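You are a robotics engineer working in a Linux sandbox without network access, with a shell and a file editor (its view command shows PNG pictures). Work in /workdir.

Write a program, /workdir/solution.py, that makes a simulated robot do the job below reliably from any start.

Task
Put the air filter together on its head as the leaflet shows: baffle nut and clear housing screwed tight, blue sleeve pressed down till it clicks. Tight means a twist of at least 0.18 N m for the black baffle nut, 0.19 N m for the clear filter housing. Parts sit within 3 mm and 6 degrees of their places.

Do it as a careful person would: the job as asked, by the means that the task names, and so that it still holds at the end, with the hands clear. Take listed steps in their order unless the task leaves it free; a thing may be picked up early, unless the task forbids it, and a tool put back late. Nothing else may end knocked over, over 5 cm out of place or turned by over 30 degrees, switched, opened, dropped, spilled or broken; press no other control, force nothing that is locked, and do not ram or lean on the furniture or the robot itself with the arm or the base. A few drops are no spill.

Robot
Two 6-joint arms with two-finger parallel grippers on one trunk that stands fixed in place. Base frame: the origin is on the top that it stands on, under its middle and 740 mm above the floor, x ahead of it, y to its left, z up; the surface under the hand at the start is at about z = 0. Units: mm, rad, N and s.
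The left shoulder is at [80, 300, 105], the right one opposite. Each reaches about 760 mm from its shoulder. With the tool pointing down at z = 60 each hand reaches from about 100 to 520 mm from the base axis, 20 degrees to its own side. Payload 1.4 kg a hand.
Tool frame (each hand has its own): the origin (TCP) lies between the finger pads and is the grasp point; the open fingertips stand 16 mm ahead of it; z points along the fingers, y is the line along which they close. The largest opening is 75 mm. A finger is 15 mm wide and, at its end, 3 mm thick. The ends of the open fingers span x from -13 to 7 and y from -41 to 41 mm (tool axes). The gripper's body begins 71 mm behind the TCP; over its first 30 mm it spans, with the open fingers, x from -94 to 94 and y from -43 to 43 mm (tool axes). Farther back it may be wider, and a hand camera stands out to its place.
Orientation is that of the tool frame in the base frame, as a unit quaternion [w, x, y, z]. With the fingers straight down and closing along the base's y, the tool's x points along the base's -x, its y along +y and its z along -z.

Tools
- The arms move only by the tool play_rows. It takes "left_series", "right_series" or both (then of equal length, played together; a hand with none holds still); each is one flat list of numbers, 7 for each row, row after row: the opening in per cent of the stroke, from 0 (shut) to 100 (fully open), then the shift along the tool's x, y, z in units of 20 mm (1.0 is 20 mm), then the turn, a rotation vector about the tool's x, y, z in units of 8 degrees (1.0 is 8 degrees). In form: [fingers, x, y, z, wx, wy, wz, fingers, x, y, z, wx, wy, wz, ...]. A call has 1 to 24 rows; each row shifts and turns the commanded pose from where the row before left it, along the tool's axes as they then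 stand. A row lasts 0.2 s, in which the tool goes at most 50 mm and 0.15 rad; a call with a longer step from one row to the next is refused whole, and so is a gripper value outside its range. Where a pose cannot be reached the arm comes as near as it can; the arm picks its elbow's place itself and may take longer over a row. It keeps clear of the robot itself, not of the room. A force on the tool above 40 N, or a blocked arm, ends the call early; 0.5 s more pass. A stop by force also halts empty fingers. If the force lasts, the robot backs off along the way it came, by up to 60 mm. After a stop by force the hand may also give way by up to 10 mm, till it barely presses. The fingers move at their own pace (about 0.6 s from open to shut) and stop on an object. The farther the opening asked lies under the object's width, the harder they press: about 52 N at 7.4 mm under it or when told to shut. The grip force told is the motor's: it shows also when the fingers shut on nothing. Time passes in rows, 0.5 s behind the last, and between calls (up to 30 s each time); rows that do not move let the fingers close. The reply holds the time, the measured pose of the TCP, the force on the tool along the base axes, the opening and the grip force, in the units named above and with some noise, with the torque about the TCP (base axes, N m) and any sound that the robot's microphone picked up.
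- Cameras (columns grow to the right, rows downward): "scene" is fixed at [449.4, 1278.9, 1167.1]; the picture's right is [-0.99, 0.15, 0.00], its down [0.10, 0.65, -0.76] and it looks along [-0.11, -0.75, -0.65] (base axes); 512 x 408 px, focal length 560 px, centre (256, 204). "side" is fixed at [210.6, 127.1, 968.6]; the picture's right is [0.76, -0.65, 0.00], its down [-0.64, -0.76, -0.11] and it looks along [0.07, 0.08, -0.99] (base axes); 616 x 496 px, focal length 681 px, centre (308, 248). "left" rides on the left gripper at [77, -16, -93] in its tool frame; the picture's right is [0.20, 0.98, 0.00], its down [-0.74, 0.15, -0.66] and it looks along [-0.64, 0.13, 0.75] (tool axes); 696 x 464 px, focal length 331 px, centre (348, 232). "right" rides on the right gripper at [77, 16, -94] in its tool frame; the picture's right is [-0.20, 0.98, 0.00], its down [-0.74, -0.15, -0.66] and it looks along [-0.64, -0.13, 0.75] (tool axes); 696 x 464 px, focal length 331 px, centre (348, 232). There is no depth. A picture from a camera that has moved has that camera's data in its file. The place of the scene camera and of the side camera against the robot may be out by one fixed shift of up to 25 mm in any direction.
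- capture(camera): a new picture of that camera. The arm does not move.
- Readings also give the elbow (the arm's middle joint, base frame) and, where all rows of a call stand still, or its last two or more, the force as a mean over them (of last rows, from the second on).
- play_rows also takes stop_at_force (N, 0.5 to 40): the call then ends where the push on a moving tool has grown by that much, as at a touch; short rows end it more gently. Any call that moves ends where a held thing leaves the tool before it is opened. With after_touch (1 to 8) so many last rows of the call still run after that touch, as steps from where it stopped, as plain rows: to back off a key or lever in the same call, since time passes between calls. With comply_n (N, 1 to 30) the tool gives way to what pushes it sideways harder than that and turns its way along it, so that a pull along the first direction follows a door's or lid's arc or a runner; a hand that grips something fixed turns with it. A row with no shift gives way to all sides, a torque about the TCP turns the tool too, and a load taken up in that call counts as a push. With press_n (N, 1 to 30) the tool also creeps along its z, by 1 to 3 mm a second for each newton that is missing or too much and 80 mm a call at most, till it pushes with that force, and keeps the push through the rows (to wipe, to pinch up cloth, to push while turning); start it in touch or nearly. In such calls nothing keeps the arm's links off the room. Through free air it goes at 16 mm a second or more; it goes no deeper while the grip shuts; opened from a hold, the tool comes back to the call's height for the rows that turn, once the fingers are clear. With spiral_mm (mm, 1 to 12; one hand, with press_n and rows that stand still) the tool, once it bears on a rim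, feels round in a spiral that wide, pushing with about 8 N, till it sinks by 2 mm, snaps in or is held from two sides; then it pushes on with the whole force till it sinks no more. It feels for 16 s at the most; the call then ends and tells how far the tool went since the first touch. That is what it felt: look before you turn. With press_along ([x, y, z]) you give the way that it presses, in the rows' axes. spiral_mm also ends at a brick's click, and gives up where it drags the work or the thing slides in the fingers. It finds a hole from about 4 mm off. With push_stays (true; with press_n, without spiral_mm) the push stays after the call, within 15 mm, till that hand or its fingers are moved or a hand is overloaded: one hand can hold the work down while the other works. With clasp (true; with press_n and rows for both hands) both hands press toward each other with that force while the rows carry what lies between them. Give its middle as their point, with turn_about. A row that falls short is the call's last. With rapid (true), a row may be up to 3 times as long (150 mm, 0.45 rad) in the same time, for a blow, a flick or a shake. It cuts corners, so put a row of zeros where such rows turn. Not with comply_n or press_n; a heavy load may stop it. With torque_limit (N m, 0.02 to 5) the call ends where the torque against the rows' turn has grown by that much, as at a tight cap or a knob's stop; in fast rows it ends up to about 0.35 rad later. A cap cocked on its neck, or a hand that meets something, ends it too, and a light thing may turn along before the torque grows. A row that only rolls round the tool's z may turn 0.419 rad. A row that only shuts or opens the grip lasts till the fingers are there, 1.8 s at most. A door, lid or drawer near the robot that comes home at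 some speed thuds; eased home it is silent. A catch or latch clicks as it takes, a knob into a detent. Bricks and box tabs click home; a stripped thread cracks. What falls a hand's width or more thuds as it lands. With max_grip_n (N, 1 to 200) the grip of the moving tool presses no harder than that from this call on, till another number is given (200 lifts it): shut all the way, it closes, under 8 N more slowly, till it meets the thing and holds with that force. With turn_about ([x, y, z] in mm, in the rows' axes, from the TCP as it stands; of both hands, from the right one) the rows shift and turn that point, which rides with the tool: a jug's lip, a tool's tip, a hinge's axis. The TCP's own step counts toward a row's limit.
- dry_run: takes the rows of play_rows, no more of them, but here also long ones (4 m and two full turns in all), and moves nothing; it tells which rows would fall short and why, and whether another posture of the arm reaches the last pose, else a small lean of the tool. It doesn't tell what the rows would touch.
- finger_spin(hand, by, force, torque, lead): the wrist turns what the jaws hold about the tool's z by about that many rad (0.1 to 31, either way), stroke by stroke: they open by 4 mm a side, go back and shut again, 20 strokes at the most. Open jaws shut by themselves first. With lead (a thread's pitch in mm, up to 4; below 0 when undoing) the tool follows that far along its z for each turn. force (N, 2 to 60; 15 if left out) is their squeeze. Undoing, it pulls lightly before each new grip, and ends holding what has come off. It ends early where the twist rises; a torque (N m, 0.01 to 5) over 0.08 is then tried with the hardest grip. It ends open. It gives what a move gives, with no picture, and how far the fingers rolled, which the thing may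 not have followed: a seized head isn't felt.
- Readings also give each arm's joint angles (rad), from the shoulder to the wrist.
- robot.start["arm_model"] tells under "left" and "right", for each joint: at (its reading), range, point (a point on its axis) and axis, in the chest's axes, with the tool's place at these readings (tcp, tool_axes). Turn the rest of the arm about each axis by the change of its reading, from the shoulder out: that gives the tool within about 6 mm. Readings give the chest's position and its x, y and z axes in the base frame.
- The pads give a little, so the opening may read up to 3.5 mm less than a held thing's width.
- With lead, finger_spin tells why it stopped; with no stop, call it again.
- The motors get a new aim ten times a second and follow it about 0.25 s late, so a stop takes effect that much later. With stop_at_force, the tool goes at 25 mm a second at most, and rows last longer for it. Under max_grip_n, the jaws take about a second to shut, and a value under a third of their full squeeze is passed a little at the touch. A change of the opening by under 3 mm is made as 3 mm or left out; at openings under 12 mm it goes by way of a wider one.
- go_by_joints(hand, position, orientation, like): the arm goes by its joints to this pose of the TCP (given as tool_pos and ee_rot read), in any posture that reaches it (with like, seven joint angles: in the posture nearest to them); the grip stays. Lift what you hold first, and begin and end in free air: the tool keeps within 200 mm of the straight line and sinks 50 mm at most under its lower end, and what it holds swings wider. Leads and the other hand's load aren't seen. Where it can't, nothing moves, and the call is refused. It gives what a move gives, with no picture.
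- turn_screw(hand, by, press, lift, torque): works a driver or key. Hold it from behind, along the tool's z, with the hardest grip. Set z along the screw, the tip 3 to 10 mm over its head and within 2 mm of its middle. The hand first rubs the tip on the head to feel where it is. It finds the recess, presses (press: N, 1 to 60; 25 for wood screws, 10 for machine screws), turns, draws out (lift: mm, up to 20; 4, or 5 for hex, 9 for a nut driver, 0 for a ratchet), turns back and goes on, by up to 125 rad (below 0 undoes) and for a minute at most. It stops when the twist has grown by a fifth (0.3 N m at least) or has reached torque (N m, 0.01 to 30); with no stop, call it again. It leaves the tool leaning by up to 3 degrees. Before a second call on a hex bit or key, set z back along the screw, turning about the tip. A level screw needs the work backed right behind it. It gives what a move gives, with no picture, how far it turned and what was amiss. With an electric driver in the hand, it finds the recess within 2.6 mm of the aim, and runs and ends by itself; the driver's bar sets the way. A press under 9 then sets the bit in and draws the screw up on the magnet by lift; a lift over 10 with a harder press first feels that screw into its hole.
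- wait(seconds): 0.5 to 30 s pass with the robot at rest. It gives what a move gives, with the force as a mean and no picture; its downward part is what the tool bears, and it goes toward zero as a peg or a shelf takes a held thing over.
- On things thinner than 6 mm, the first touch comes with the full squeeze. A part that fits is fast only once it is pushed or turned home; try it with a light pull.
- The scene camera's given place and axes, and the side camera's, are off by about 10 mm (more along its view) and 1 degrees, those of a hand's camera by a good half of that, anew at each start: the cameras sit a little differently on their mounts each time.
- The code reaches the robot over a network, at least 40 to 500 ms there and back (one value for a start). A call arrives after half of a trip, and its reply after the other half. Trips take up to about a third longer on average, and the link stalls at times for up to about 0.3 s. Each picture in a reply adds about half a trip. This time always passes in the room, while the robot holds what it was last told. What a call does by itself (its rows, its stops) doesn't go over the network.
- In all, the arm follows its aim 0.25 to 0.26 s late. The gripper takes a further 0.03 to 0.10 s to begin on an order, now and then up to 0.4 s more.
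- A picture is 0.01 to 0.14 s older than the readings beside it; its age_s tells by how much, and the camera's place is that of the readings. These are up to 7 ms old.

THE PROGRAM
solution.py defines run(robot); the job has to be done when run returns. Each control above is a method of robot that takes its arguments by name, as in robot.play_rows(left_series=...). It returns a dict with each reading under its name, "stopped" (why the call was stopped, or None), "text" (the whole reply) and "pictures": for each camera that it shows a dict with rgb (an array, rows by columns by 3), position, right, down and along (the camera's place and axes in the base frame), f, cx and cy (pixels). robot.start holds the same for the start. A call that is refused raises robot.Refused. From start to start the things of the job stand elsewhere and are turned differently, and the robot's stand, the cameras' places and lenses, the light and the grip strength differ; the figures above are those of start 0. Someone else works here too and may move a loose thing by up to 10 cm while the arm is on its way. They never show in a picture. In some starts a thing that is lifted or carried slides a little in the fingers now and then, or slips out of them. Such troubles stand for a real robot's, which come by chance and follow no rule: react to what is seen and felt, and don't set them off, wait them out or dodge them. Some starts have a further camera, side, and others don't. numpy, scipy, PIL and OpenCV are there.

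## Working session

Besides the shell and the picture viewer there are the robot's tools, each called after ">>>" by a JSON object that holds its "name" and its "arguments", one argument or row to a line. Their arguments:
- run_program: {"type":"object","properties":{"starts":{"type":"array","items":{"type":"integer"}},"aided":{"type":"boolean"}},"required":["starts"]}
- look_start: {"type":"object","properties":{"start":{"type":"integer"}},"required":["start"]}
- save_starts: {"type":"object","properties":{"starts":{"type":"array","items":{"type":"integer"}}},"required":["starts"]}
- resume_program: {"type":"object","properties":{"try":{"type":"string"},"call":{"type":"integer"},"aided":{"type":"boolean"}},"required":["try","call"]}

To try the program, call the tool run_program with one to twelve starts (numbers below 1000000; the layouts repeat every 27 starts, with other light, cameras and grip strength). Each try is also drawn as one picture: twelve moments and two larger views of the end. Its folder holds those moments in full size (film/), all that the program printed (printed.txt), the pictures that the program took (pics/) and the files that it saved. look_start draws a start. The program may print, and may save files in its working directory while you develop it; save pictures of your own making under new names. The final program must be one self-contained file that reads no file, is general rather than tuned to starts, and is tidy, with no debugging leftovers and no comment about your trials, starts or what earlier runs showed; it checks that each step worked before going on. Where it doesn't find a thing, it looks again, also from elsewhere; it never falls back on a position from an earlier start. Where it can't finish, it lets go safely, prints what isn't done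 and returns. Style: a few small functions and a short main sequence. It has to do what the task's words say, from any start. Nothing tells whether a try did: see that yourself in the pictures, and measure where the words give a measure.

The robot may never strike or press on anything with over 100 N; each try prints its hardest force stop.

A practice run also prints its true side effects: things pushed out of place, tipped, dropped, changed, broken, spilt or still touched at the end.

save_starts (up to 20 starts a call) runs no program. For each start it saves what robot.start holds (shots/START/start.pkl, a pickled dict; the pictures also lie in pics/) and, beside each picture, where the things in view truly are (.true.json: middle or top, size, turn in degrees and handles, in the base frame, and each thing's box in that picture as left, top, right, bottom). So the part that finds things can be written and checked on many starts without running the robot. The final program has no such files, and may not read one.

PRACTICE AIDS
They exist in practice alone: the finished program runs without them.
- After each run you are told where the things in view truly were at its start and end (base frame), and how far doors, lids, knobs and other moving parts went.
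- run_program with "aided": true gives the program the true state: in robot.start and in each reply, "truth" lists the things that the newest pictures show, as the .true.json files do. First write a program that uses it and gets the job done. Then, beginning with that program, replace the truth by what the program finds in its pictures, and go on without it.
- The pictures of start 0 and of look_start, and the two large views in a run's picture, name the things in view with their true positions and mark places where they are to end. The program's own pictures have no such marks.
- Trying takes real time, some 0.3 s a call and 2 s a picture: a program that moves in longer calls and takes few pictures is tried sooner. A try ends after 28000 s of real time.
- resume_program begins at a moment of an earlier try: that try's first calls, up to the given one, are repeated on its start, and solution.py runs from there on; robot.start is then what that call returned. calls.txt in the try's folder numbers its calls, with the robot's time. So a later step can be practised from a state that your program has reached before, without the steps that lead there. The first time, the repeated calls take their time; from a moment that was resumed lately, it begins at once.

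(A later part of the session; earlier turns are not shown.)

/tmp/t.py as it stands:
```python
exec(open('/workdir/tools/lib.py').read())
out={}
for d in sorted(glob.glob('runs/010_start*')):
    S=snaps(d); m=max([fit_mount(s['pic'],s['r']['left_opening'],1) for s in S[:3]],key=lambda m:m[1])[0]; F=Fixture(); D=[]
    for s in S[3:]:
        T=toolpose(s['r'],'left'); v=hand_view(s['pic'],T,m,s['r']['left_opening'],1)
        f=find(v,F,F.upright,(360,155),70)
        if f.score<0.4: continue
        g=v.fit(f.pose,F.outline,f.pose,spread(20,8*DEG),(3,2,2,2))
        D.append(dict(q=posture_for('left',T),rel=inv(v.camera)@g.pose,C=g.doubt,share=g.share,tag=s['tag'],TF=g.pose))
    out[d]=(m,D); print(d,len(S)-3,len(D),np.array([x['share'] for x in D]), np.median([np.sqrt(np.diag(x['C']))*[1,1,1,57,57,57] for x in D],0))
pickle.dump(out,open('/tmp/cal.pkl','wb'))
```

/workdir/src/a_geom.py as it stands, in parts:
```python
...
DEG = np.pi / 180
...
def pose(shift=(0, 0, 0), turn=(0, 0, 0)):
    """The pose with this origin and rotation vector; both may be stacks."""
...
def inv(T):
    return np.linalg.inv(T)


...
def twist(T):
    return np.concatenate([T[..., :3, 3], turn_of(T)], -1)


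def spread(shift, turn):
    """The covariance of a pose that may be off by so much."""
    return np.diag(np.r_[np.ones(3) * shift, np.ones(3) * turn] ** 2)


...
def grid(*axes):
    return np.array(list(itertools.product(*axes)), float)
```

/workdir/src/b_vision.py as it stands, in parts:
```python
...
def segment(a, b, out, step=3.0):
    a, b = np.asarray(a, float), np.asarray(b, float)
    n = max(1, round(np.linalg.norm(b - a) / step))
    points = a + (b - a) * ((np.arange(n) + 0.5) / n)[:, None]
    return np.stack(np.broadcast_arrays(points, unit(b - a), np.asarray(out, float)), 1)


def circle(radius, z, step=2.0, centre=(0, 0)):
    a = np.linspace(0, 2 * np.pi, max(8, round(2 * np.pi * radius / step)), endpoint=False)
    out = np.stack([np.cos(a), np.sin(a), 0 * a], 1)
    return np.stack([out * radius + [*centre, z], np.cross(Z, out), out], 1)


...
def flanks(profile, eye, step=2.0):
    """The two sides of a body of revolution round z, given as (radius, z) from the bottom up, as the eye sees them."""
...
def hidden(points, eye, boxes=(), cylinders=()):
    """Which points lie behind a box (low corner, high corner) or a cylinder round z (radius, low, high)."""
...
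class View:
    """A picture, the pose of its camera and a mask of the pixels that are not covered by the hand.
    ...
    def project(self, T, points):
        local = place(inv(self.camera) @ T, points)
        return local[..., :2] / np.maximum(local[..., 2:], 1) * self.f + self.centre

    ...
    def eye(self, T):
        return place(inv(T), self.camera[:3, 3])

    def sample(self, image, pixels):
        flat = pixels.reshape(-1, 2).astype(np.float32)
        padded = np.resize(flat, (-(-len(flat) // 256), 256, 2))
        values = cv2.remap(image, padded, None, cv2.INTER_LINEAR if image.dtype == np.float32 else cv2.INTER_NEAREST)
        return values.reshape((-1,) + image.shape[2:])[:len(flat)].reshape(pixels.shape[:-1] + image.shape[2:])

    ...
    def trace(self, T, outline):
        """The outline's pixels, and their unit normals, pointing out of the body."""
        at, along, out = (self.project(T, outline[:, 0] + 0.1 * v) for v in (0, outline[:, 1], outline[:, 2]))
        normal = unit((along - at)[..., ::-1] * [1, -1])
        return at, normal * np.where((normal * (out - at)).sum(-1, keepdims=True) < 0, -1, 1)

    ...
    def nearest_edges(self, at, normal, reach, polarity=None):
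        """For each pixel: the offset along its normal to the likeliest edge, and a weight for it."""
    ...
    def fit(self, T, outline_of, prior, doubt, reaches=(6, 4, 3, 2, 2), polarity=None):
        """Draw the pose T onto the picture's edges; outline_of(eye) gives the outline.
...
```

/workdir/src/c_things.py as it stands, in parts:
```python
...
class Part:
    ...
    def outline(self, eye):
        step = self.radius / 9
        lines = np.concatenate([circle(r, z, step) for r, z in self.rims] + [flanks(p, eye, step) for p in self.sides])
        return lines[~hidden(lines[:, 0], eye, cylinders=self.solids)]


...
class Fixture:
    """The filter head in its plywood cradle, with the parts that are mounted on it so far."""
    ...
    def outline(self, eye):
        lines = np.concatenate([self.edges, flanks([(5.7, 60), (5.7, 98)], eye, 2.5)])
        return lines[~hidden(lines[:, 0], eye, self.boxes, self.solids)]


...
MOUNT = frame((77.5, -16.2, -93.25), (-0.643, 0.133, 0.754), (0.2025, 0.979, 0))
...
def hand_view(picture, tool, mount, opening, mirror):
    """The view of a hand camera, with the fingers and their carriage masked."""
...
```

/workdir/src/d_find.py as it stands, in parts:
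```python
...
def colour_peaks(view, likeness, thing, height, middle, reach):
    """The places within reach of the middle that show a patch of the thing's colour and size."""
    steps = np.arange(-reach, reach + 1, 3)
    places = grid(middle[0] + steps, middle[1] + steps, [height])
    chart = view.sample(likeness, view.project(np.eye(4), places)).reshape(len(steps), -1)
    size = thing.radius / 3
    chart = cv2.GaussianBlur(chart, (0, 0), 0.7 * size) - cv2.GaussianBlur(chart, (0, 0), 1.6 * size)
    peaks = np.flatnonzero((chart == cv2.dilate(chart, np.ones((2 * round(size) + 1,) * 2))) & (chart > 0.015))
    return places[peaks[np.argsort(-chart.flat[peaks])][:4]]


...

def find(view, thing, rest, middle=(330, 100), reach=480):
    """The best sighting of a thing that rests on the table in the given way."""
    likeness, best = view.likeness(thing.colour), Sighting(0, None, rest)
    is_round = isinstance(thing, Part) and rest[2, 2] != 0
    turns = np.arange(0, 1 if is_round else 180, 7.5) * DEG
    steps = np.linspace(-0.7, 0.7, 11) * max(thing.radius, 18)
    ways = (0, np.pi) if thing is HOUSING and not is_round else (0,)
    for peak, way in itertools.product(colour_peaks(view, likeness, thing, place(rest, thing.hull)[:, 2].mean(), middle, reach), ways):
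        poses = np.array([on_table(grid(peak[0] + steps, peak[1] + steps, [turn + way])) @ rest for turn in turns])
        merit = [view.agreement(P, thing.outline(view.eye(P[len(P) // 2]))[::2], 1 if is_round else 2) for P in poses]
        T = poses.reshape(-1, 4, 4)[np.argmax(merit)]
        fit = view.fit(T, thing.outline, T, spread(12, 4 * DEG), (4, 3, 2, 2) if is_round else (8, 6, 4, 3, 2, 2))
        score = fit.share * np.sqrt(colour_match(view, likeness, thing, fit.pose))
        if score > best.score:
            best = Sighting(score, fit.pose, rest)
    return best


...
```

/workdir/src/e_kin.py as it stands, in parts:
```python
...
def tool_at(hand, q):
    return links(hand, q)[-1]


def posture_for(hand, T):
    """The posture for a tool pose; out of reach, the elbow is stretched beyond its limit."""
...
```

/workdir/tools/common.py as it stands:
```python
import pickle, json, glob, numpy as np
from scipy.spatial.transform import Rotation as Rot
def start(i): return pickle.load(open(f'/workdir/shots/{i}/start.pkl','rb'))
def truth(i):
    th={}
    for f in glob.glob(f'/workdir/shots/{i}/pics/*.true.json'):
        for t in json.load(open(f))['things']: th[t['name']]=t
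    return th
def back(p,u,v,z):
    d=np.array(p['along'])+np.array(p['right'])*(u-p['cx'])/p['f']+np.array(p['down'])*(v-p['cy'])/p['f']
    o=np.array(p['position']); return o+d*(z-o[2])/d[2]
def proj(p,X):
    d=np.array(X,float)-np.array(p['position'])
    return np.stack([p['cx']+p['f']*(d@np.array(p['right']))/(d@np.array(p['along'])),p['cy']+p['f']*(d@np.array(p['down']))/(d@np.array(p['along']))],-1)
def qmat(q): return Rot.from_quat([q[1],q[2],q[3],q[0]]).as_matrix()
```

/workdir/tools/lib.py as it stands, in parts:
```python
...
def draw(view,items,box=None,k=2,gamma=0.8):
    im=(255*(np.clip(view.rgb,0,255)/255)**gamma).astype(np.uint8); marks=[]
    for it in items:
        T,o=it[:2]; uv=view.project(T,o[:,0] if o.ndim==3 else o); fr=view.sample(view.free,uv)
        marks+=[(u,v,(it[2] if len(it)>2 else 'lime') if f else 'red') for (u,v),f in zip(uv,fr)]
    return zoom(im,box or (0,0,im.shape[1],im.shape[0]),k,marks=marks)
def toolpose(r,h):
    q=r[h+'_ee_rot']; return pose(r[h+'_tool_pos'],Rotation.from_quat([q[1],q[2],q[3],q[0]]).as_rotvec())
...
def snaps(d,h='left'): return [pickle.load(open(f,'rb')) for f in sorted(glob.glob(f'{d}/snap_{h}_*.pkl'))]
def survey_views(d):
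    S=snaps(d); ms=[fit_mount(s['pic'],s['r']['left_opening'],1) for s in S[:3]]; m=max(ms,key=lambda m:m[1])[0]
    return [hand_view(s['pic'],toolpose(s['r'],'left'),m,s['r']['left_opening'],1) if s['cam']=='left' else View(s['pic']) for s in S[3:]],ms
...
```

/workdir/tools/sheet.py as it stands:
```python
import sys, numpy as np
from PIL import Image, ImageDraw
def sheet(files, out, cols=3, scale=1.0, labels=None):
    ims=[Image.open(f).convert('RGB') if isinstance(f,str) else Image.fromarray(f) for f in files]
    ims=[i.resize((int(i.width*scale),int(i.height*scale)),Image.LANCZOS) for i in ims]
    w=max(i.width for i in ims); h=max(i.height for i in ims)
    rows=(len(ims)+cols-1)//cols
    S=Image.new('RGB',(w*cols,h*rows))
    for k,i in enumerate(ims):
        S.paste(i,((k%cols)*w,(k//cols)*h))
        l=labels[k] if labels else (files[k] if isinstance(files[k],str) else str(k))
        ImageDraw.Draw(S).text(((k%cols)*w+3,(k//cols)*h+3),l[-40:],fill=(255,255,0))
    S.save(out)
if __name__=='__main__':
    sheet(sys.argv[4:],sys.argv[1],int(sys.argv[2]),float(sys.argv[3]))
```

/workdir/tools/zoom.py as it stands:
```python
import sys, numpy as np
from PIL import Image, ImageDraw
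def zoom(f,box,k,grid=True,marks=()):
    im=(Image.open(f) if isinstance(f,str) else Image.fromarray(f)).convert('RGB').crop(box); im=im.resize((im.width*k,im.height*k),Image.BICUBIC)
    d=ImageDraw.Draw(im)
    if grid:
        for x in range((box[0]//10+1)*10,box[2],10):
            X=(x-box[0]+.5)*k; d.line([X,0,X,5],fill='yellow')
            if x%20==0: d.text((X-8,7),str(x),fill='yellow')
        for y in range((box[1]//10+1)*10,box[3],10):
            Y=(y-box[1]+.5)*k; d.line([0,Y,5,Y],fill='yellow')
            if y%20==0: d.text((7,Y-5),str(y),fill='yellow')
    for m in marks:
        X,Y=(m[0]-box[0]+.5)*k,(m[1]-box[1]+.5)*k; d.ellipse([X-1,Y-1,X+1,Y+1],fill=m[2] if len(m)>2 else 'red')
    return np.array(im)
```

```bash
cd /workdir; python3 - <<'E'
s=open('src/d_find.py').read()
s=s.replace("steps = np.arange(-reach, reach + 1, 3)","steps = np.arange(-reach - 3 * thing.radius, reach + 3 * thing.radius, 3)")
s=s.replace("""    return places[peaks[np.argsort(-chart.flat[peaks])][:4]]""","""    peaks = peaks[np.linalg.norm(places[peaks, :2] - middle[:2], axis=1) < reach]
    return places[peaks[np.argsort(-chart.flat[peaks])][:4]]""")
s=s.replace("middle=(330, 100), reach=480","middle=(330, 100), reach=520")
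open('src/d_find.py','w').write(s)
E
sed -i 's/(360,155),70/(360,155),90/' /tmp/t.py; python3 /tmp/t.py; python3 /tmp/t2.py
```

```text
runs/010_start19 25 23 [0.83 0.88 0.78 0.85 0.85 0.85 0.84 0.83 0.85 0.83 0.88 0.81 0.82 0.83 0.83 0.84 0.88 0.87 0.79 0.82 0.9  0.72 0.86] [0.24 0.28 0.47 0.18 0.15 0.15]
runs/010_start30 31 26 [0.7  0.76 0.8  0.8  0.88 0.77 0.8  0.77 0.8  0.78 0.82 0.84 0.75 0.8  0.83 0.85 0.78 0.77 0.81 0.78 0.87 0.74 0.82 0.84 0.78 0.81] [0.24 0.27 0.46 0.19 0.16 0.14]
runs/010_start34 26 22 [0.79 0.76 0.83 0.81 0.82 0.85 0.85 0.88 0.88 0.79 0.83 0.76 0.81 0.8  0.92 0.86 0.74 0.9  0.78 0.85 0.7  0.88] [0.22 0.24 0.47 0.21 0.17 0.14]
runs/010_start4 41 36 [0.84 0.88 0.74 0.82 0.85 0.77 0.84 0.82 0.56 0.87 0.8  0.77 0.84 0.77 0.8  0.82 0.75 0.83 0.87 0.77 0.91 0.84 0.81 0.81 0.86 0.79 0.86 0.86 0.84 0.8  0.89 0.85 0.88
 0.8  0.88 0.83] [0.21 0.26 0.44 0.17 0.15 0.13]
start19 off cost 223 rms [1.14 0.99 1.13 0.36 0.35 0.2 ] 
     off [ 0.    0.05  1.07 -1.99  1.04 -0.11] sag [-0. -0.  0.  0.  0. -0.] sign [ 0.  0. -0. -0. -0.  0.] 
     mount [-0.4   1.76 -1.68  0.06  0.1   0.3 ] fix [363.9  160.73  45.24]
start19 off+sag cost 199 rms [1.14 0.81 0.89 0.35 0.36 0.18] 
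     off [ 0.   -0.35  0.97 -2.14  1.01 -0.2 ] sag [-0.    0.07  0.03  0.5   0.32 -1.36] sign [0. 0. 0. 0. 0. 0.] 
     mount [-0.35  1.73 -1.11  0.14  0.1   0.26] fix [363.49 160.88  45.19]
start19 off+sign cost 202 rms [1.08 0.8  1.01 0.34 0.45 0.18] 
     off [ 0.   -0.41  0.54 -1.42  0.97 -0.17] sag [ 0.  0. -0. -0.  0. -0.] sign [-0.    0.43  0.54 -0.5   0.04 -0.07] 
     mount [-0.37  1.67 -1.76  0.04  0.08  0.26] fix [363.32 160.54  45.19]
start19 off+sag+sign cost 180 rms [1.03 0.64 0.68 0.34 0.46 0.17] 
     off [-0.   -0.83  0.76 -0.98  0.95 -0.25] sag [ 0.    0.07 -0.06  0.5   0.08  2.91] sign [ 0.    0.44  0.76 -1.19  0.07 -0.29] 
     mount [-0.32  1.73 -1.41  0.1   0.08  0.23] fix [362.95 160.67  45.15]
start30 off cost 344 rms [1.61 1.56 1.72 0.37 0.48 0.19] 
     off [-0.    0.27  0.62 -0.65 -0.84 -0.06] sag [ 0.  0.  0.  0. -0.  0.] sign [-0.  0.  0. -0.  0. -0.] 
     mount [-0.36  0.79  1.38  0.12  0.15  0.26] fix [359.78 154.81  44.69]
start30 off+sag cost 204 rms [1.25 0.78 1.2  0.37 0.45 0.15] 
     off [ 0.   -0.79  2.32 -1.12 -0.84 -0.19] sag [-0.    0.11 -0.27  1.32  1.65 -1.6 ] sign [-0.  0. -0.  0.  0. -0.] 
     mount [-0.35  0.86  1.87  0.36  0.09  0.21] fix [358.06 155.62  44.59]
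start30 off+sign cost 276 rms [1.49 1.3  1.59 0.37 0.44 0.17] 
     off [ 0.   -0.07  0.26 -0.91 -0.79 -0.01] sag [ 0. -0. -0. -0. -0. -0.] sign [-0.    0.23  0.26  0.44  0.18 -0.07] 
     mount [-0.23  0.32  1.68  0.21  0.13  0.19] fix [359.86 154.98  44.8 ]
start30 off+sag+sign cost 184 rms [1.23 0.8  1.11 0.36 0.44 0.15] 
     off [ 0.   -0.87  1.2  -1.25 -0.82 -0.16] sag [ 0.    0.09 -0.28  1.2   1.    0.94] sign [-0.    0.21  1.2   0.13  0.1  -0.22] 
     mount [-0.33  0.87  1.68  0.33  0.08  0.19] fix [358.32 155.6   44.65]
start34 off cost 206 rms [1.28 1.43 1.28 0.32 0.38 0.14] 
     off [-0.   -0.06  1.51  1.53  1.25 -2.25] sag [-0. -0.  0.  0.  0.  0.] sign [ 0.  0.  0. -0.  0.  0.] 
     mount [ 0.14  1.03 -0.13  0.07  0.02 -0.02] fix [350.04 161.92  45.53]
start34 off+sag cost 129 rms [0.89 0.84 1.09 0.29 0.37 0.12] 
     off [ 0.   -0.7   2.97  1.07  1.24 -2.25] sag [ 0.    0.06 -0.24  1.03  1.04  0.93] sign [ 0.  0. -0. -0.  0.  0.] 
     mount [-0.1   1.02 -0.04  0.23 -0.    0.06] fix [348.77 162.37  45.45]
start34 off+sign cost 149 rms [0.95 1.15 1.22 0.32 0.34 0.12] 
     off [-0.   -0.18  0.66  1.27  1.32 -2.13] sag [ 0. -0.  0.  0. -0. -0.] sign [-0.    0.11  0.66  0.47  0.16 -0.  ] 
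     mount [ 0.14  0.48  0.1   0.15  0.01 -0.02] fix [350.29 162.2   45.63]
start34 off+sag+sign cost 107 rms [0.74 0.78 1.13 0.27 0.36 0.11] 
     off [-0.   -0.59  1.63  0.85  1.26 -2.19] sag [ 0.    0.04 -0.29  0.79 -0.17  0.69] sign [-0.    0.05  1.62  0.22  0.21 -0.02] 
     mount [-0.08  1.07 -0.43  0.2  -0.02  0.05] fix [349.28 162.29  45.51]
_start4 off cost 432 rms [1.14 1.29 1.61 0.48 0.44 0.16] 
     off [ 0.   -0.13  1.16 -1.51  2.11 -0.57] sag [ 0.  0. -0.  0.  0.  0.] sign [-0.  0.  0.  0. -0. -0.] 
     mount [-0.32  1.23  0.35 -0.07 -0.01  0.11] fix [363.08 163.41  45.53]
_start4 off+sag cost 341 rms [1.03 0.85 1.41 0.48 0.43 0.15] 
     off [ 0.   -0.93  2.84 -2.11  2.11 -0.68] sag [-0.    0.1  -0.23  0.85  0.52 -1.95] sign [ 0.  0.  0. -0. -0.  0.] 
     mount [-0.3   1.96 -0.2   0.07 -0.01  0.11] fix [361.44 164.09  45.45]
_start4 off+sign cost 369 rms [1.11 1.01 1.4  0.49 0.44 0.15] 
     off [-0.   -0.63  0.59 -1.66  2.14 -0.55] sag [-0.  0. -0.  0.  0.  0.] sign [ 0.    0.37  0.59  0.27  0.09 -0.14] 
     mount [-0.33  1.3   0.8  -0.01 -0.    0.12] fix [362.64 163.64  45.56]
_start4 off+sag+sign cost 308 rms [1.   0.78 1.22 0.46 0.43 0.15] 
     off [-0.   -1.02  1.41 -2.16  2.12 -0.66] sag [-0.    0.07 -0.25  0.71 -0.51  4.52] sign [ 0.    0.27  1.42  0.12  0.16 -0.44] 
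     mount [-0.3   1.85  0.09  0.03 -0.02  0.1 ] fix [361.92 163.86  45.47]
[0.   2.19 0.32 0.24 0.18 0.04] [ 0.    2.97  5.03  0.54  0.01 -0.  ]
```

```bash
cd /workdir; cat > /tmp/t3.py <<'E'
exec(open('/workdir/tools/lib.py').read())
out=pickle.load(open('/tmp/cal.pkl','rb')); ims=[]
for d in list(out)[1:]:
    m,D=out[d]; S=snaps(d); F=Fixture()
    for x in sorted(D,key=lambda x:x['rel'][2,3])[:2]:
        s=min(S,key=lambda s:np.abs(posture_for('left',toolpose(s['r'],'left'))-x['q']).max())
        v=View(s['pic'],np.eye(4)); u=v.project(x['rel'],[0,0,45]).astype(int)
        ims.append(draw(v,[(x['rel'],F.outline(v.eye(x['rel']))),(x['rel'],np.concatenate([circle(2.8,108,2),circle(5.7,100,2)]),'red')],(u[0]-105,u[1]-105,u[0]+105,u[1]+105),3))
sheet(ims,'view/a.png',3,1)
E
python3 /tmp/t3.py
```

```text
(no output)
```

View /workdir/view/a.png

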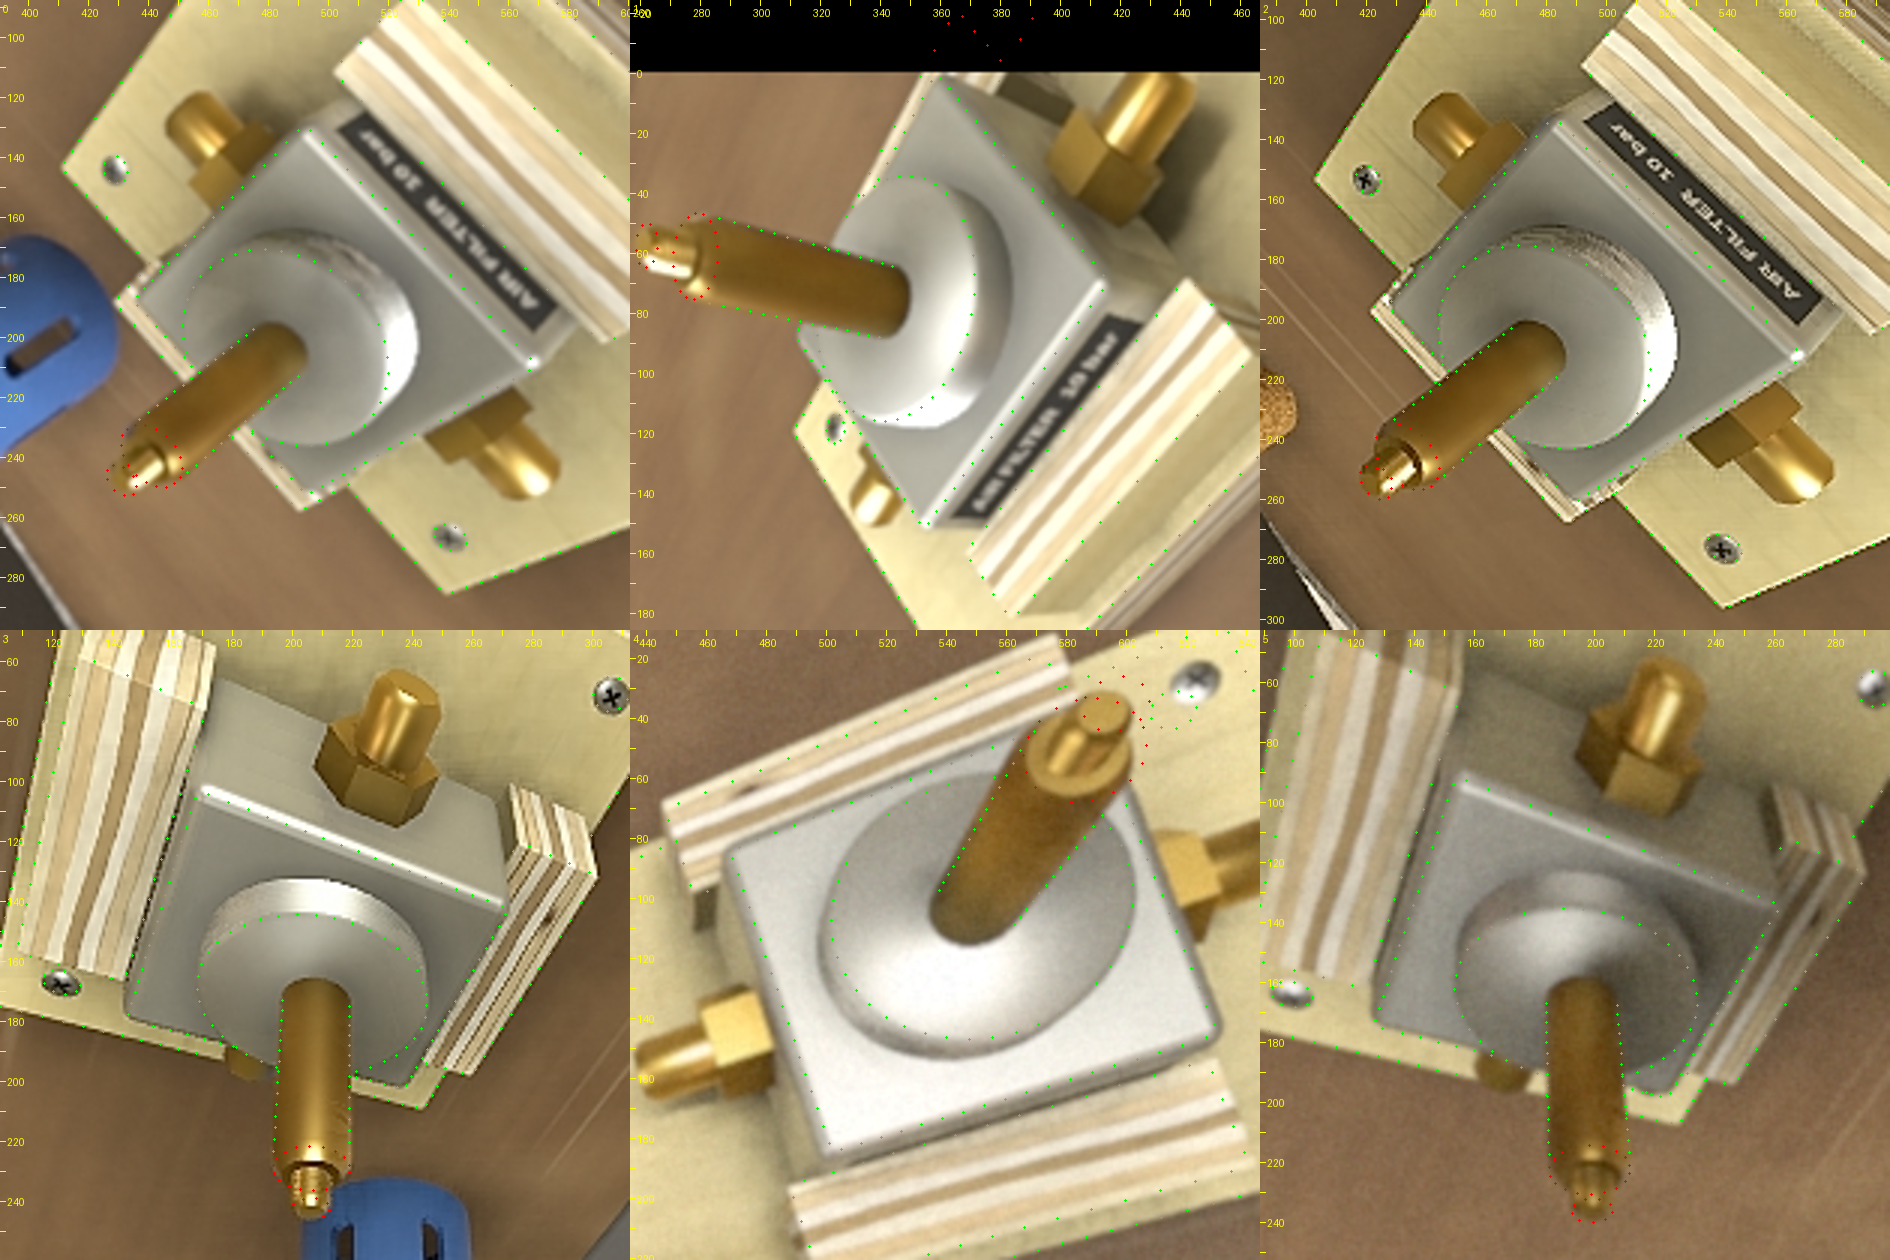

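```bash
cd /workdir; cat > /tmp/t3.py <<'E'
exec(open('/workdir/tools/lib.py').read())
from scipy.optimize import least_squares
out=pickle.load(open('/tmp/cal.pkl','rb')); V=[]
for d in out:
    m,D=out[d]; S=snaps(d)
    for x in D:
        if x['share']<0.7 or x['rel'][2,3]>400: continue
        s=min(S,key=lambda s:np.abs(posture_for('left',toolpose(s['r'],'left'))-x['q']).max())
        v=hand_view(s['pic'],inv(m),m,s['r']['left_opening'],1); v.tint=v.rgb=None; V.append([v,x['rel'],x,d])
print(len(V))
names='bh bz br bzz cx c0 c1 cz sx sy sr st br0 pz'.split(); p0=np.array([26.8,50,19.4,60.2,32,28,46,34.5,58,38,3.5,5.6,19.4,12])
def rect(lo,hi,z,n):
    c=[(lo[0],lo[1],z),(hi[0],lo[1],z),(hi[0],hi[1],z),(lo[0],hi[1],z)]
    return [segment(c[i-1],c[i],o,np.linalg.norm(np.subtract(c[i-1],c[i]))/n[i%2]) for i,o in enumerate((-X,-Y,X,Y))]
def circ(r,z,n,c=(0,0)): return circle(r,z,2*np.pi*r/n,c)
def model(p,eye):
    bh,bz,br,bzz,cx,c0,c1,cz,sx,sy,sr,st,br0,pz=p
    a=rect((-cx,c0),(cx,c1),cz,(5,14)); b=rect((-cx,-c1),(cx,-c0),cz,(5,14)); 
    G=dict(plate=rect((-70,-50),(70,50),pz,(25,35)),foot=rect((-70,-50),(70,50),0,(25,35)),block=rect((-bh,-bh),(bh,bh),bz,(18,18)),boss=[circ(br,bzz,40)],bossfoot=[circ(br0,50,40)],
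      cheekend=[a[0],a[2],b[0],b[2]],cheekin=[a[1],b[3]],cheekout=[a[3],b[1]],screw=[circ(sr,pz,9,c) for c in grid((-sx,sx),(-sy,sy))],stud=[flanks([(st,60),(st,98)],eye,2.5)],studfoot=[circ(st,60,16)])
    return np.concatenate([x for g in G.values() for x in g]),np.array([k for k,g in G.items() for x in g for _ in x])
F=Fixture(); p=p0.copy()
for it in range(5):
    H=np.diag(np.ones(len(p))*4.); g=4*(p0-p); stats={}
    for rec in V:
        v,T=rec[:2]; eye=v.eye(T); o,lab=model(p,eye); keep=~hidden(o[:,0],eye,[((-70,-50,0),(70,50,12)),((-26.5,-26.5,0),(26.5,26.5,49))]+F.boxes[2:],[(19,50,59.5),(5.3,60,100)])
        near=((eye-o[:,0])*o[:,2]).sum(1)>0
        use=keep&~(near&np.isin(lab,['plate','cheekout','cheekin']))&~(~near&(lab=='foot'))
        T=rec[1]=v.fit(T,lambda e:o[use],T,spread(20,8*DEG),(2,2)).pose
        at,n=v.trace(T,o); miss,w=v.nearest_edges(at,n,2.0)
        for k in set(lab):
            for s in (0,1):
                i=keep&(lab==k)&(near==s)&(w>0.2); stats.setdefault((k,s),[]).append((miss[i]*T[2,3]/v.f,(keep&(lab==k)&(near==s)&(v.sample(v.free,at)>0)).sum()))
        w=w*use/(1+(miss/.6)**2)**2
        Jp=np.array([((v.project(T,model(p+1e-3*e,eye)[0][:,0])-at)*n).sum(1)/1e-3 for e in np.eye(len(p))]).T
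        Jt=np.array([((v.project(T@pose(1e-4*e[:3],1e-4*e[3:]),o[:,0])-at)*n).sum(1)/1e-4 for e in np.eye(6)]).T
        Jp=Jp-Jt@np.linalg.solve(Jt.T*w@Jt,Jt.T*w@Jp); H+=Jp.T*w@Jp; g+=Jp.T*w@miss
    p=p+np.linalg.solve(H,g); print(dict(zip(names,p.round(2).tolist())))
for k in sorted(stats):
    m=np.concatenate([a for a,b in stats[k]]); tot=sum(b for a,b in stats[k])
    if len(m)>20: print(k[0],'near' if k[1] else 'far','found %.2f med %.2f mad %.2f'%(len(m)/tot,np.median(m),np.median(abs(m-np.median(m)))))
for v,T,x,d in V: x['rel']=T; x['TF']=tool_at('left',x['q'])@out[d][0]@T
pickle.dump({d:(out[d][0],[x for v,T,x,dd in V if dd==d]) for d in out},open('/tmp/cal2.pkl','wb'))
E
python3 /tmp/t3.py; sed -i 's/cal.pkl/cal2.pkl/; s/\[(.off.,(0,0)),(.off+sag.,(1,0)),(.off+sign.,(0,1)),/[("off",(0,0)),("off+sag",(1,0)),/' /tmp/t2.py; python3 /tmp/t2.py
```

```text
94
{'bh': 26.84, 'bz': 49.75, 'br': 19.42, 'bzz': 59.88, 'cx': 32.01, 'c0': 28.03, 'c1': 46.0, 'cz': 34.39, 'sx': 58.0, 'sy': 37.96, 'sr': 3.53, 'st': 5.67, 'br0': 19.52, 'pz': 11.87}
{'bh': 26.86, 'bz': 49.53, 'br': 19.43, 'bzz': 59.62, 'cx': 32.02, 'c0': 28.06, 'c1': 45.99, 'cz': 34.25, 'sx': 58.0, 'sy': 37.93, 'sr': 3.56, 'st': 5.71, 'br0': 19.62, 'pz': 11.71}
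{'bh': 26.89, 'bz': 49.31, 'br': 19.44, 'bzz': 59.39, 'cx': 32.04, 'c0': 28.08, 'c1': 46.0, 'cz': 34.1, 'sx': 58.01, 'sy': 37.92, 'sr': 3.57, 'st': 5.74, 'br0': 19.71, 'pz': 11.56}
{'bh': 26.92, 'bz': 49.15, 'br': 19.46, 'bzz': 59.21, 'cx': 32.05, 'c0': 28.09, 'c1': 46.01, 'cz': 33.97, 'sx': 58.03, 'sy': 37.93, 'sr': 3.58, 'st': 5.76, 'br0': 19.78, 'pz': 11.44}
{'bh': 26.94, 'bz': 49.01, 'br': 19.47, 'bzz': 59.08, 'cx': 32.06, 'c0': 28.1, 'c1': 46.02, 'cz': 33.87, 'sx': 58.05, 'sy': 37.94, 'sr': 3.58, 'st': 5.77, 'br0': 19.84, 'pz': 11.35}
block far found 1.00 med 0.08 mad 0.45
block near found 1.00 med 0.03 mad 0.40
boss far found 0.93 med 0.05 mad 0.31
boss near found 0.98 med 0.02 mad 0.38
bossfoot far found 0.98 med 0.37 mad 0.43
bossfoot near found 0.98 med 0.00 mad 0.17
cheekend far found 0.95 med -0.14 mad 0.23
cheekend near found 0.99 med 0.17 mad 0.23
cheekin far found 1.00 med 0.06 mad 0.28
cheekin near found 0.98 med 0.30 mad 0.42
cheekout far found 0.99 med 0.02 mad 0.09
cheekout near found 1.00 med 0.38 mad 0.23
foot far found 0.99 med 0.30 mad 0.18
foot near found 0.93 med -0.06 mad 0.36
plate far found 0.99 med 0.01 mad 0.08
plate near found 0.99 med 0.33 mad 0.33
screw far found 1.00 med -0.00 mad 0.24
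screw near found 0.95 med -0.21 mad 0.52
stud far found 1.00 med -0.03 mad 0.16
stud near found 0.99 med -0.00 mad 0.15
studfoot far found 1.00 med 0.15 mad 0.30
studfoot near found 1.00 med -0.04 mad 0.18
start19 off cost 205 rms [1.43 1.41 1.41 0.4  0.31 0.22] 
     off [-0.    0.46  0.71 -2.1   1.04 -0.36] sag [-0. -0.  0.  0.  0. -0.] sign [ 0. -0. -0. -0.  0.  0.] 
     mount [-0.25  0.77 -1.37  0.05  0.08  0.22] fix [366.34 159.28  45.09]
start19 off+sag cost 188 rms [1.42 1.3  1.43 0.41 0.34 0.19] 
     off [ 0.    0.41 -0.65 -1.97  1.   -0.44] sag [ 0.    0.01  0.2   0.4   0.64 -1.83] sign [-0.  0. -0. -0.  0. -0.] 
     mount [-0.21 -0.04 -0.04  0.14  0.09  0.2 ] fix [366.61 159.03  45.03]
start19 off+sag+sign cost 172 rms [1.38 1.12 1.41 0.3  0.45 0.18] 
     off [ 0.   -0.15  0.05 -0.91  0.92 -0.48] sag [0.   0.01 0.09 0.44 0.4  1.91] sign [ 0.    0.42  0.05 -1.15  0.07 -0.26] 
     mount [-0.2   0.09 -0.33  0.11  0.06  0.17] fix [365.76 158.91  44.98]
start30 off cost 320 rms [1.59 1.29 2.1  0.42 0.47 0.19] 
     off [-0.    0.24  0.89 -1.   -0.84 -0.2 ] sag [-0.  0. -0.  0. -0. -0.] sign [-0. -0. -0.  0. -0. -0.] 
     mount [-0.25  0.94  1.03  0.16  0.13  0.2 ] fix [360.05 154.3   44.63]
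start30 off+sag cost 219 rms [1.65 1.15 1.99 0.4  0.49 0.18] 
     off [ 0.   -0.43  1.39 -1.17 -0.82 -0.32] sag [ 0.    0.06 -0.11  1.08  1.64 -1.83] sign [-0.  0.  0. -0. -0.  0.] 
     mount [-0.16  0.28  2.11  0.37  0.08  0.11] fix [359.25 154.82  44.55]
start30 off+sag+sign cost 196 rms [1.47 1.21 1.85 0.37 0.48 0.18] 
     off [-0.   -0.53  0.8  -1.33 -0.81 -0.26] sag [ 0.    0.04 -0.14  0.98  0.63  0.19] sign [ 0.    0.2   0.8   0.12  0.18 -0.19] 
     mount [-0.18  0.4   1.93  0.36  0.06  0.11] fix [359.52 154.74  44.62]
start34 off cost 215 rms [1.24 1.7  1.32 0.43 0.31 0.13] 
     off [-0.   -0.    1.64  1.35  1.21 -2.05] sag [-0.  0. -0.  0. -0.  0.] sign [ 0. -0. -0.  0. -0.  0.] 
     mount [ 0.01  0.99 -0.85  0.05  0.02  0.05] fix [349.98 161.43  45.64]
start34 off+sag cost 146 rms [1.04 1.06 1.26 0.42 0.3  0.13] 
     off [ 0.   -0.54  3.02  0.91  1.23 -2.08] sag [ 0.    0.05 -0.24  1.04  0.85  1.43] sign [-0. -0.  0. -0. -0.  0.] 
     mount [-0.15  0.94 -0.67  0.18 -0.01  0.09] fix [349.01 161.93  45.56]
start34 off+sag+sign cost 126 rms [0.77 1.01 1.32 0.42 0.28 0.12] 
     off [ 0.   -0.45  1.64  0.69  1.23 -2.04] sag [-0.    0.04 -0.28  0.85 -0.32  1.47] sign [-0.   -0.02  1.64  0.21  0.21 -0.06] 
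     mount [-0.11  0.99 -0.94  0.19 -0.02  0.07] fix [349.44 161.77  45.61]
_start4 off cost 353 rms [1.37 1.48 1.26 0.4  0.28 0.18] 
     off [ 0.   -0.01  1.12 -1.65  2.17 -0.63] sag [ 0.  0.  0. -0. -0.  0.] sign [-0.  0.  0.  0.  0.  0.] 
     mount [-0.2   0.66  0.25 -0.11 -0.03  0.06] fix [364.48 163.12  45.53]
_start4 off+sag cost 277 rms [1.27 1.09 1.17 0.35 0.25 0.18] 
     off [-0.   -0.69  3.05 -2.37  2.14 -0.77] sag [-0.    0.08 -0.26  0.77 -0.08 -1.4 ] sign [-0.  0.  0. -0. -0. -0.] 
     mount [-0.13  1.63 -0.77 -0.04 -0.03  0.04] fix [362.88 163.66  45.41]
_start4 off+sag+sign cost 242 rms [1.17 0.97 1.14 0.29 0.24 0.18] 
     off [-0.   -0.82  1.68 -2.54  2.15 -0.75] sag [-0.    0.05 -0.31  0.65 -1.24  1.34] sign [ 0.    0.27  1.68  0.14  0.17 -0.2 ] 
     mount [-0.13  1.73 -0.78 -0.09 -0.03  0.04] fix [363.08 163.56  45.42]
[0.   2.28 0.31 0.25 0.17 0.04] [ 0.    2.83  5.06  0.54 -0.01 -0.  ]
```

```bash
cd /workdir; cat > /tmp/t3.py <<'E'
exec(open('/workdir/tools/lib.py').read())
from scipy.optimize import least_squares
out=pickle.load(open('/tmp/cal.pkl','rb')); F=Fixture()
for d in out:
    m,D=out[d]; S=snaps(d); H=np.zeros((4,4)); g=np.zeros(4)
    for x in D:
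        if x['share']<0.7: continue
        s=min(S,key=lambda s:np.abs(posture_for('left',toolpose(s['r'],'left'))-x['q']).max())
        v=hand_view(s['pic'],inv(m),m,s['r']['left_opening'],1); T=x['rel']; o=F.outline(v.eye(T))
        at,n=v.trace(T,o); miss,w=v.nearest_edges(at,n,2.0); w=w/(1+(miss/.6)**2)**2; u=(at-v.centre)/v.f
        Jp=np.c_[(u*n).sum(1)*v.f*(u**2).sum(1),(u*n).sum(1)*v.f,n]
        Jt=np.array([((v.project(T@pose(1e-4*e[:3],1e-4*e[3:]),o[:,0])-at)*n).sum(1)/1e-4 for e in np.eye(6)]).T
        Jp=Jp-Jt@np.linalg.solve(Jt.T*w@Jt,Jt.T*w@Jp); H+=Jp.T*w@Jp; g+=Jp.T*w@miss
    print(d,v.f,v.centre,'k1,df,cx,cy',np.linalg.solve(H,g).round(4).tolist(),(0.5*np.sqrt(np.diag(inv(H)))).round(4).tolist())
    print({k:v for k,v in s['pic'].items() if k!='rgb'})
E
python3 /tmp/t3.py
```

```text
runs/010_start19 331.3 [347.5 231.5] k1,df,cx,cy [0.0016, 0.0042, -0.0622, -0.1946] [0.0011, 0.0022, 0.2477, 0.3195]
{'position': array([199.9, 285. , 313.9]), 'right': array([ 0.32, -0.75,  0.58]), 'down': array([-0.94, -0.33,  0.09]), 'along': array([ 0.12, -0.58, -0.81]), 'f': 331.3, 'cx': 348.0, 'cy': 232.0, 'age_s': 0.043}
runs/010_start30 331.3 [347.5 231.5] k1,df,cx,cy [0.0009, 0.0003, 0.2047, -0.4936] [0.0012, 0.002, 0.2965, 0.34]
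{'position': array([265.4, 219. , 311.1]), 'right': array([ 0.52, -0.72,  0.46]), 'down': array([-0.83, -0.54,  0.09]), 'along': array([ 0.18, -0.43, -0.88]), 'f': 331.3, 'cx': 348.0, 'cy': 232.0, 'age_s': 0.045}
runs/010_start34 331.3 [347.5 231.5] k1,df,cx,cy [-0.0006, -0.0034, -0.421, -0.5259] [0.0013, 0.0023, 0.2879, 0.3271]
{'position': array([266.2, 217.6, 310.8]), 'right': array([ 0.52, -0.72,  0.46]), 'down': array([-0.83, -0.54,  0.09]), 'along': array([ 0.18, -0.43, -0.88]), 'f': 331.3, 'cx': 348.0, 'cy': 232.0, 'age_s': 0.037}
runs/010_start4 331.3 [347.5 231.5] k1,df,cx,cy [0.0008, 0.003, 0.2106, -0.4126] [0.0009, 0.0018, 0.205, 0.2323]
{'position': array([179.2, 223. , 216.3]), 'right': array([0.27, 0.9 , 0.35]), 'down': array([ 0.33, -0.42,  0.84]), 'along': array([ 0.91, -0.12, -0.41]), 'f': 331.3, 'cx': 348.0, 'cy': 232.0, 'age_s': 0.024}
```

```bash
cd /workdir; cat > /tmp/t3.py <<'E'
exec(open('/workdir/tools/lib.py').read())
for d in sorted(glob.glob('runs/010_start*'))[:2]:
    M=np.array([twist(inv(MOUNT)@inv(toolpose(s['r'],'left'))@View(s['pic']).camera) for s in snaps(d)])*[1,1,1,57,57,57]
    print(M.mean(0),M.std(0))
E
python3 /tmp/t3.py; sed -n 10,16p runs/010_start4/calls.txt | cut -c1-400
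```

```text
[ 0.11  0.1  -0.04  0.02  0.03 -0.05] [0.23 0.19 0.21 0.07 0.06 0.05]
[ 0.11  0.07 -0.03 -0.01  0.    0.02] [0.3  0.21 0.19 0.07 0.06 0.05]
10 14.7 s capture
11 16.4 s play_rows
12 16.7 s capture
13 18.5 s play_rows
14 18.7 s capture
15 20.4 s play_rows
16 20.7 s capture
```

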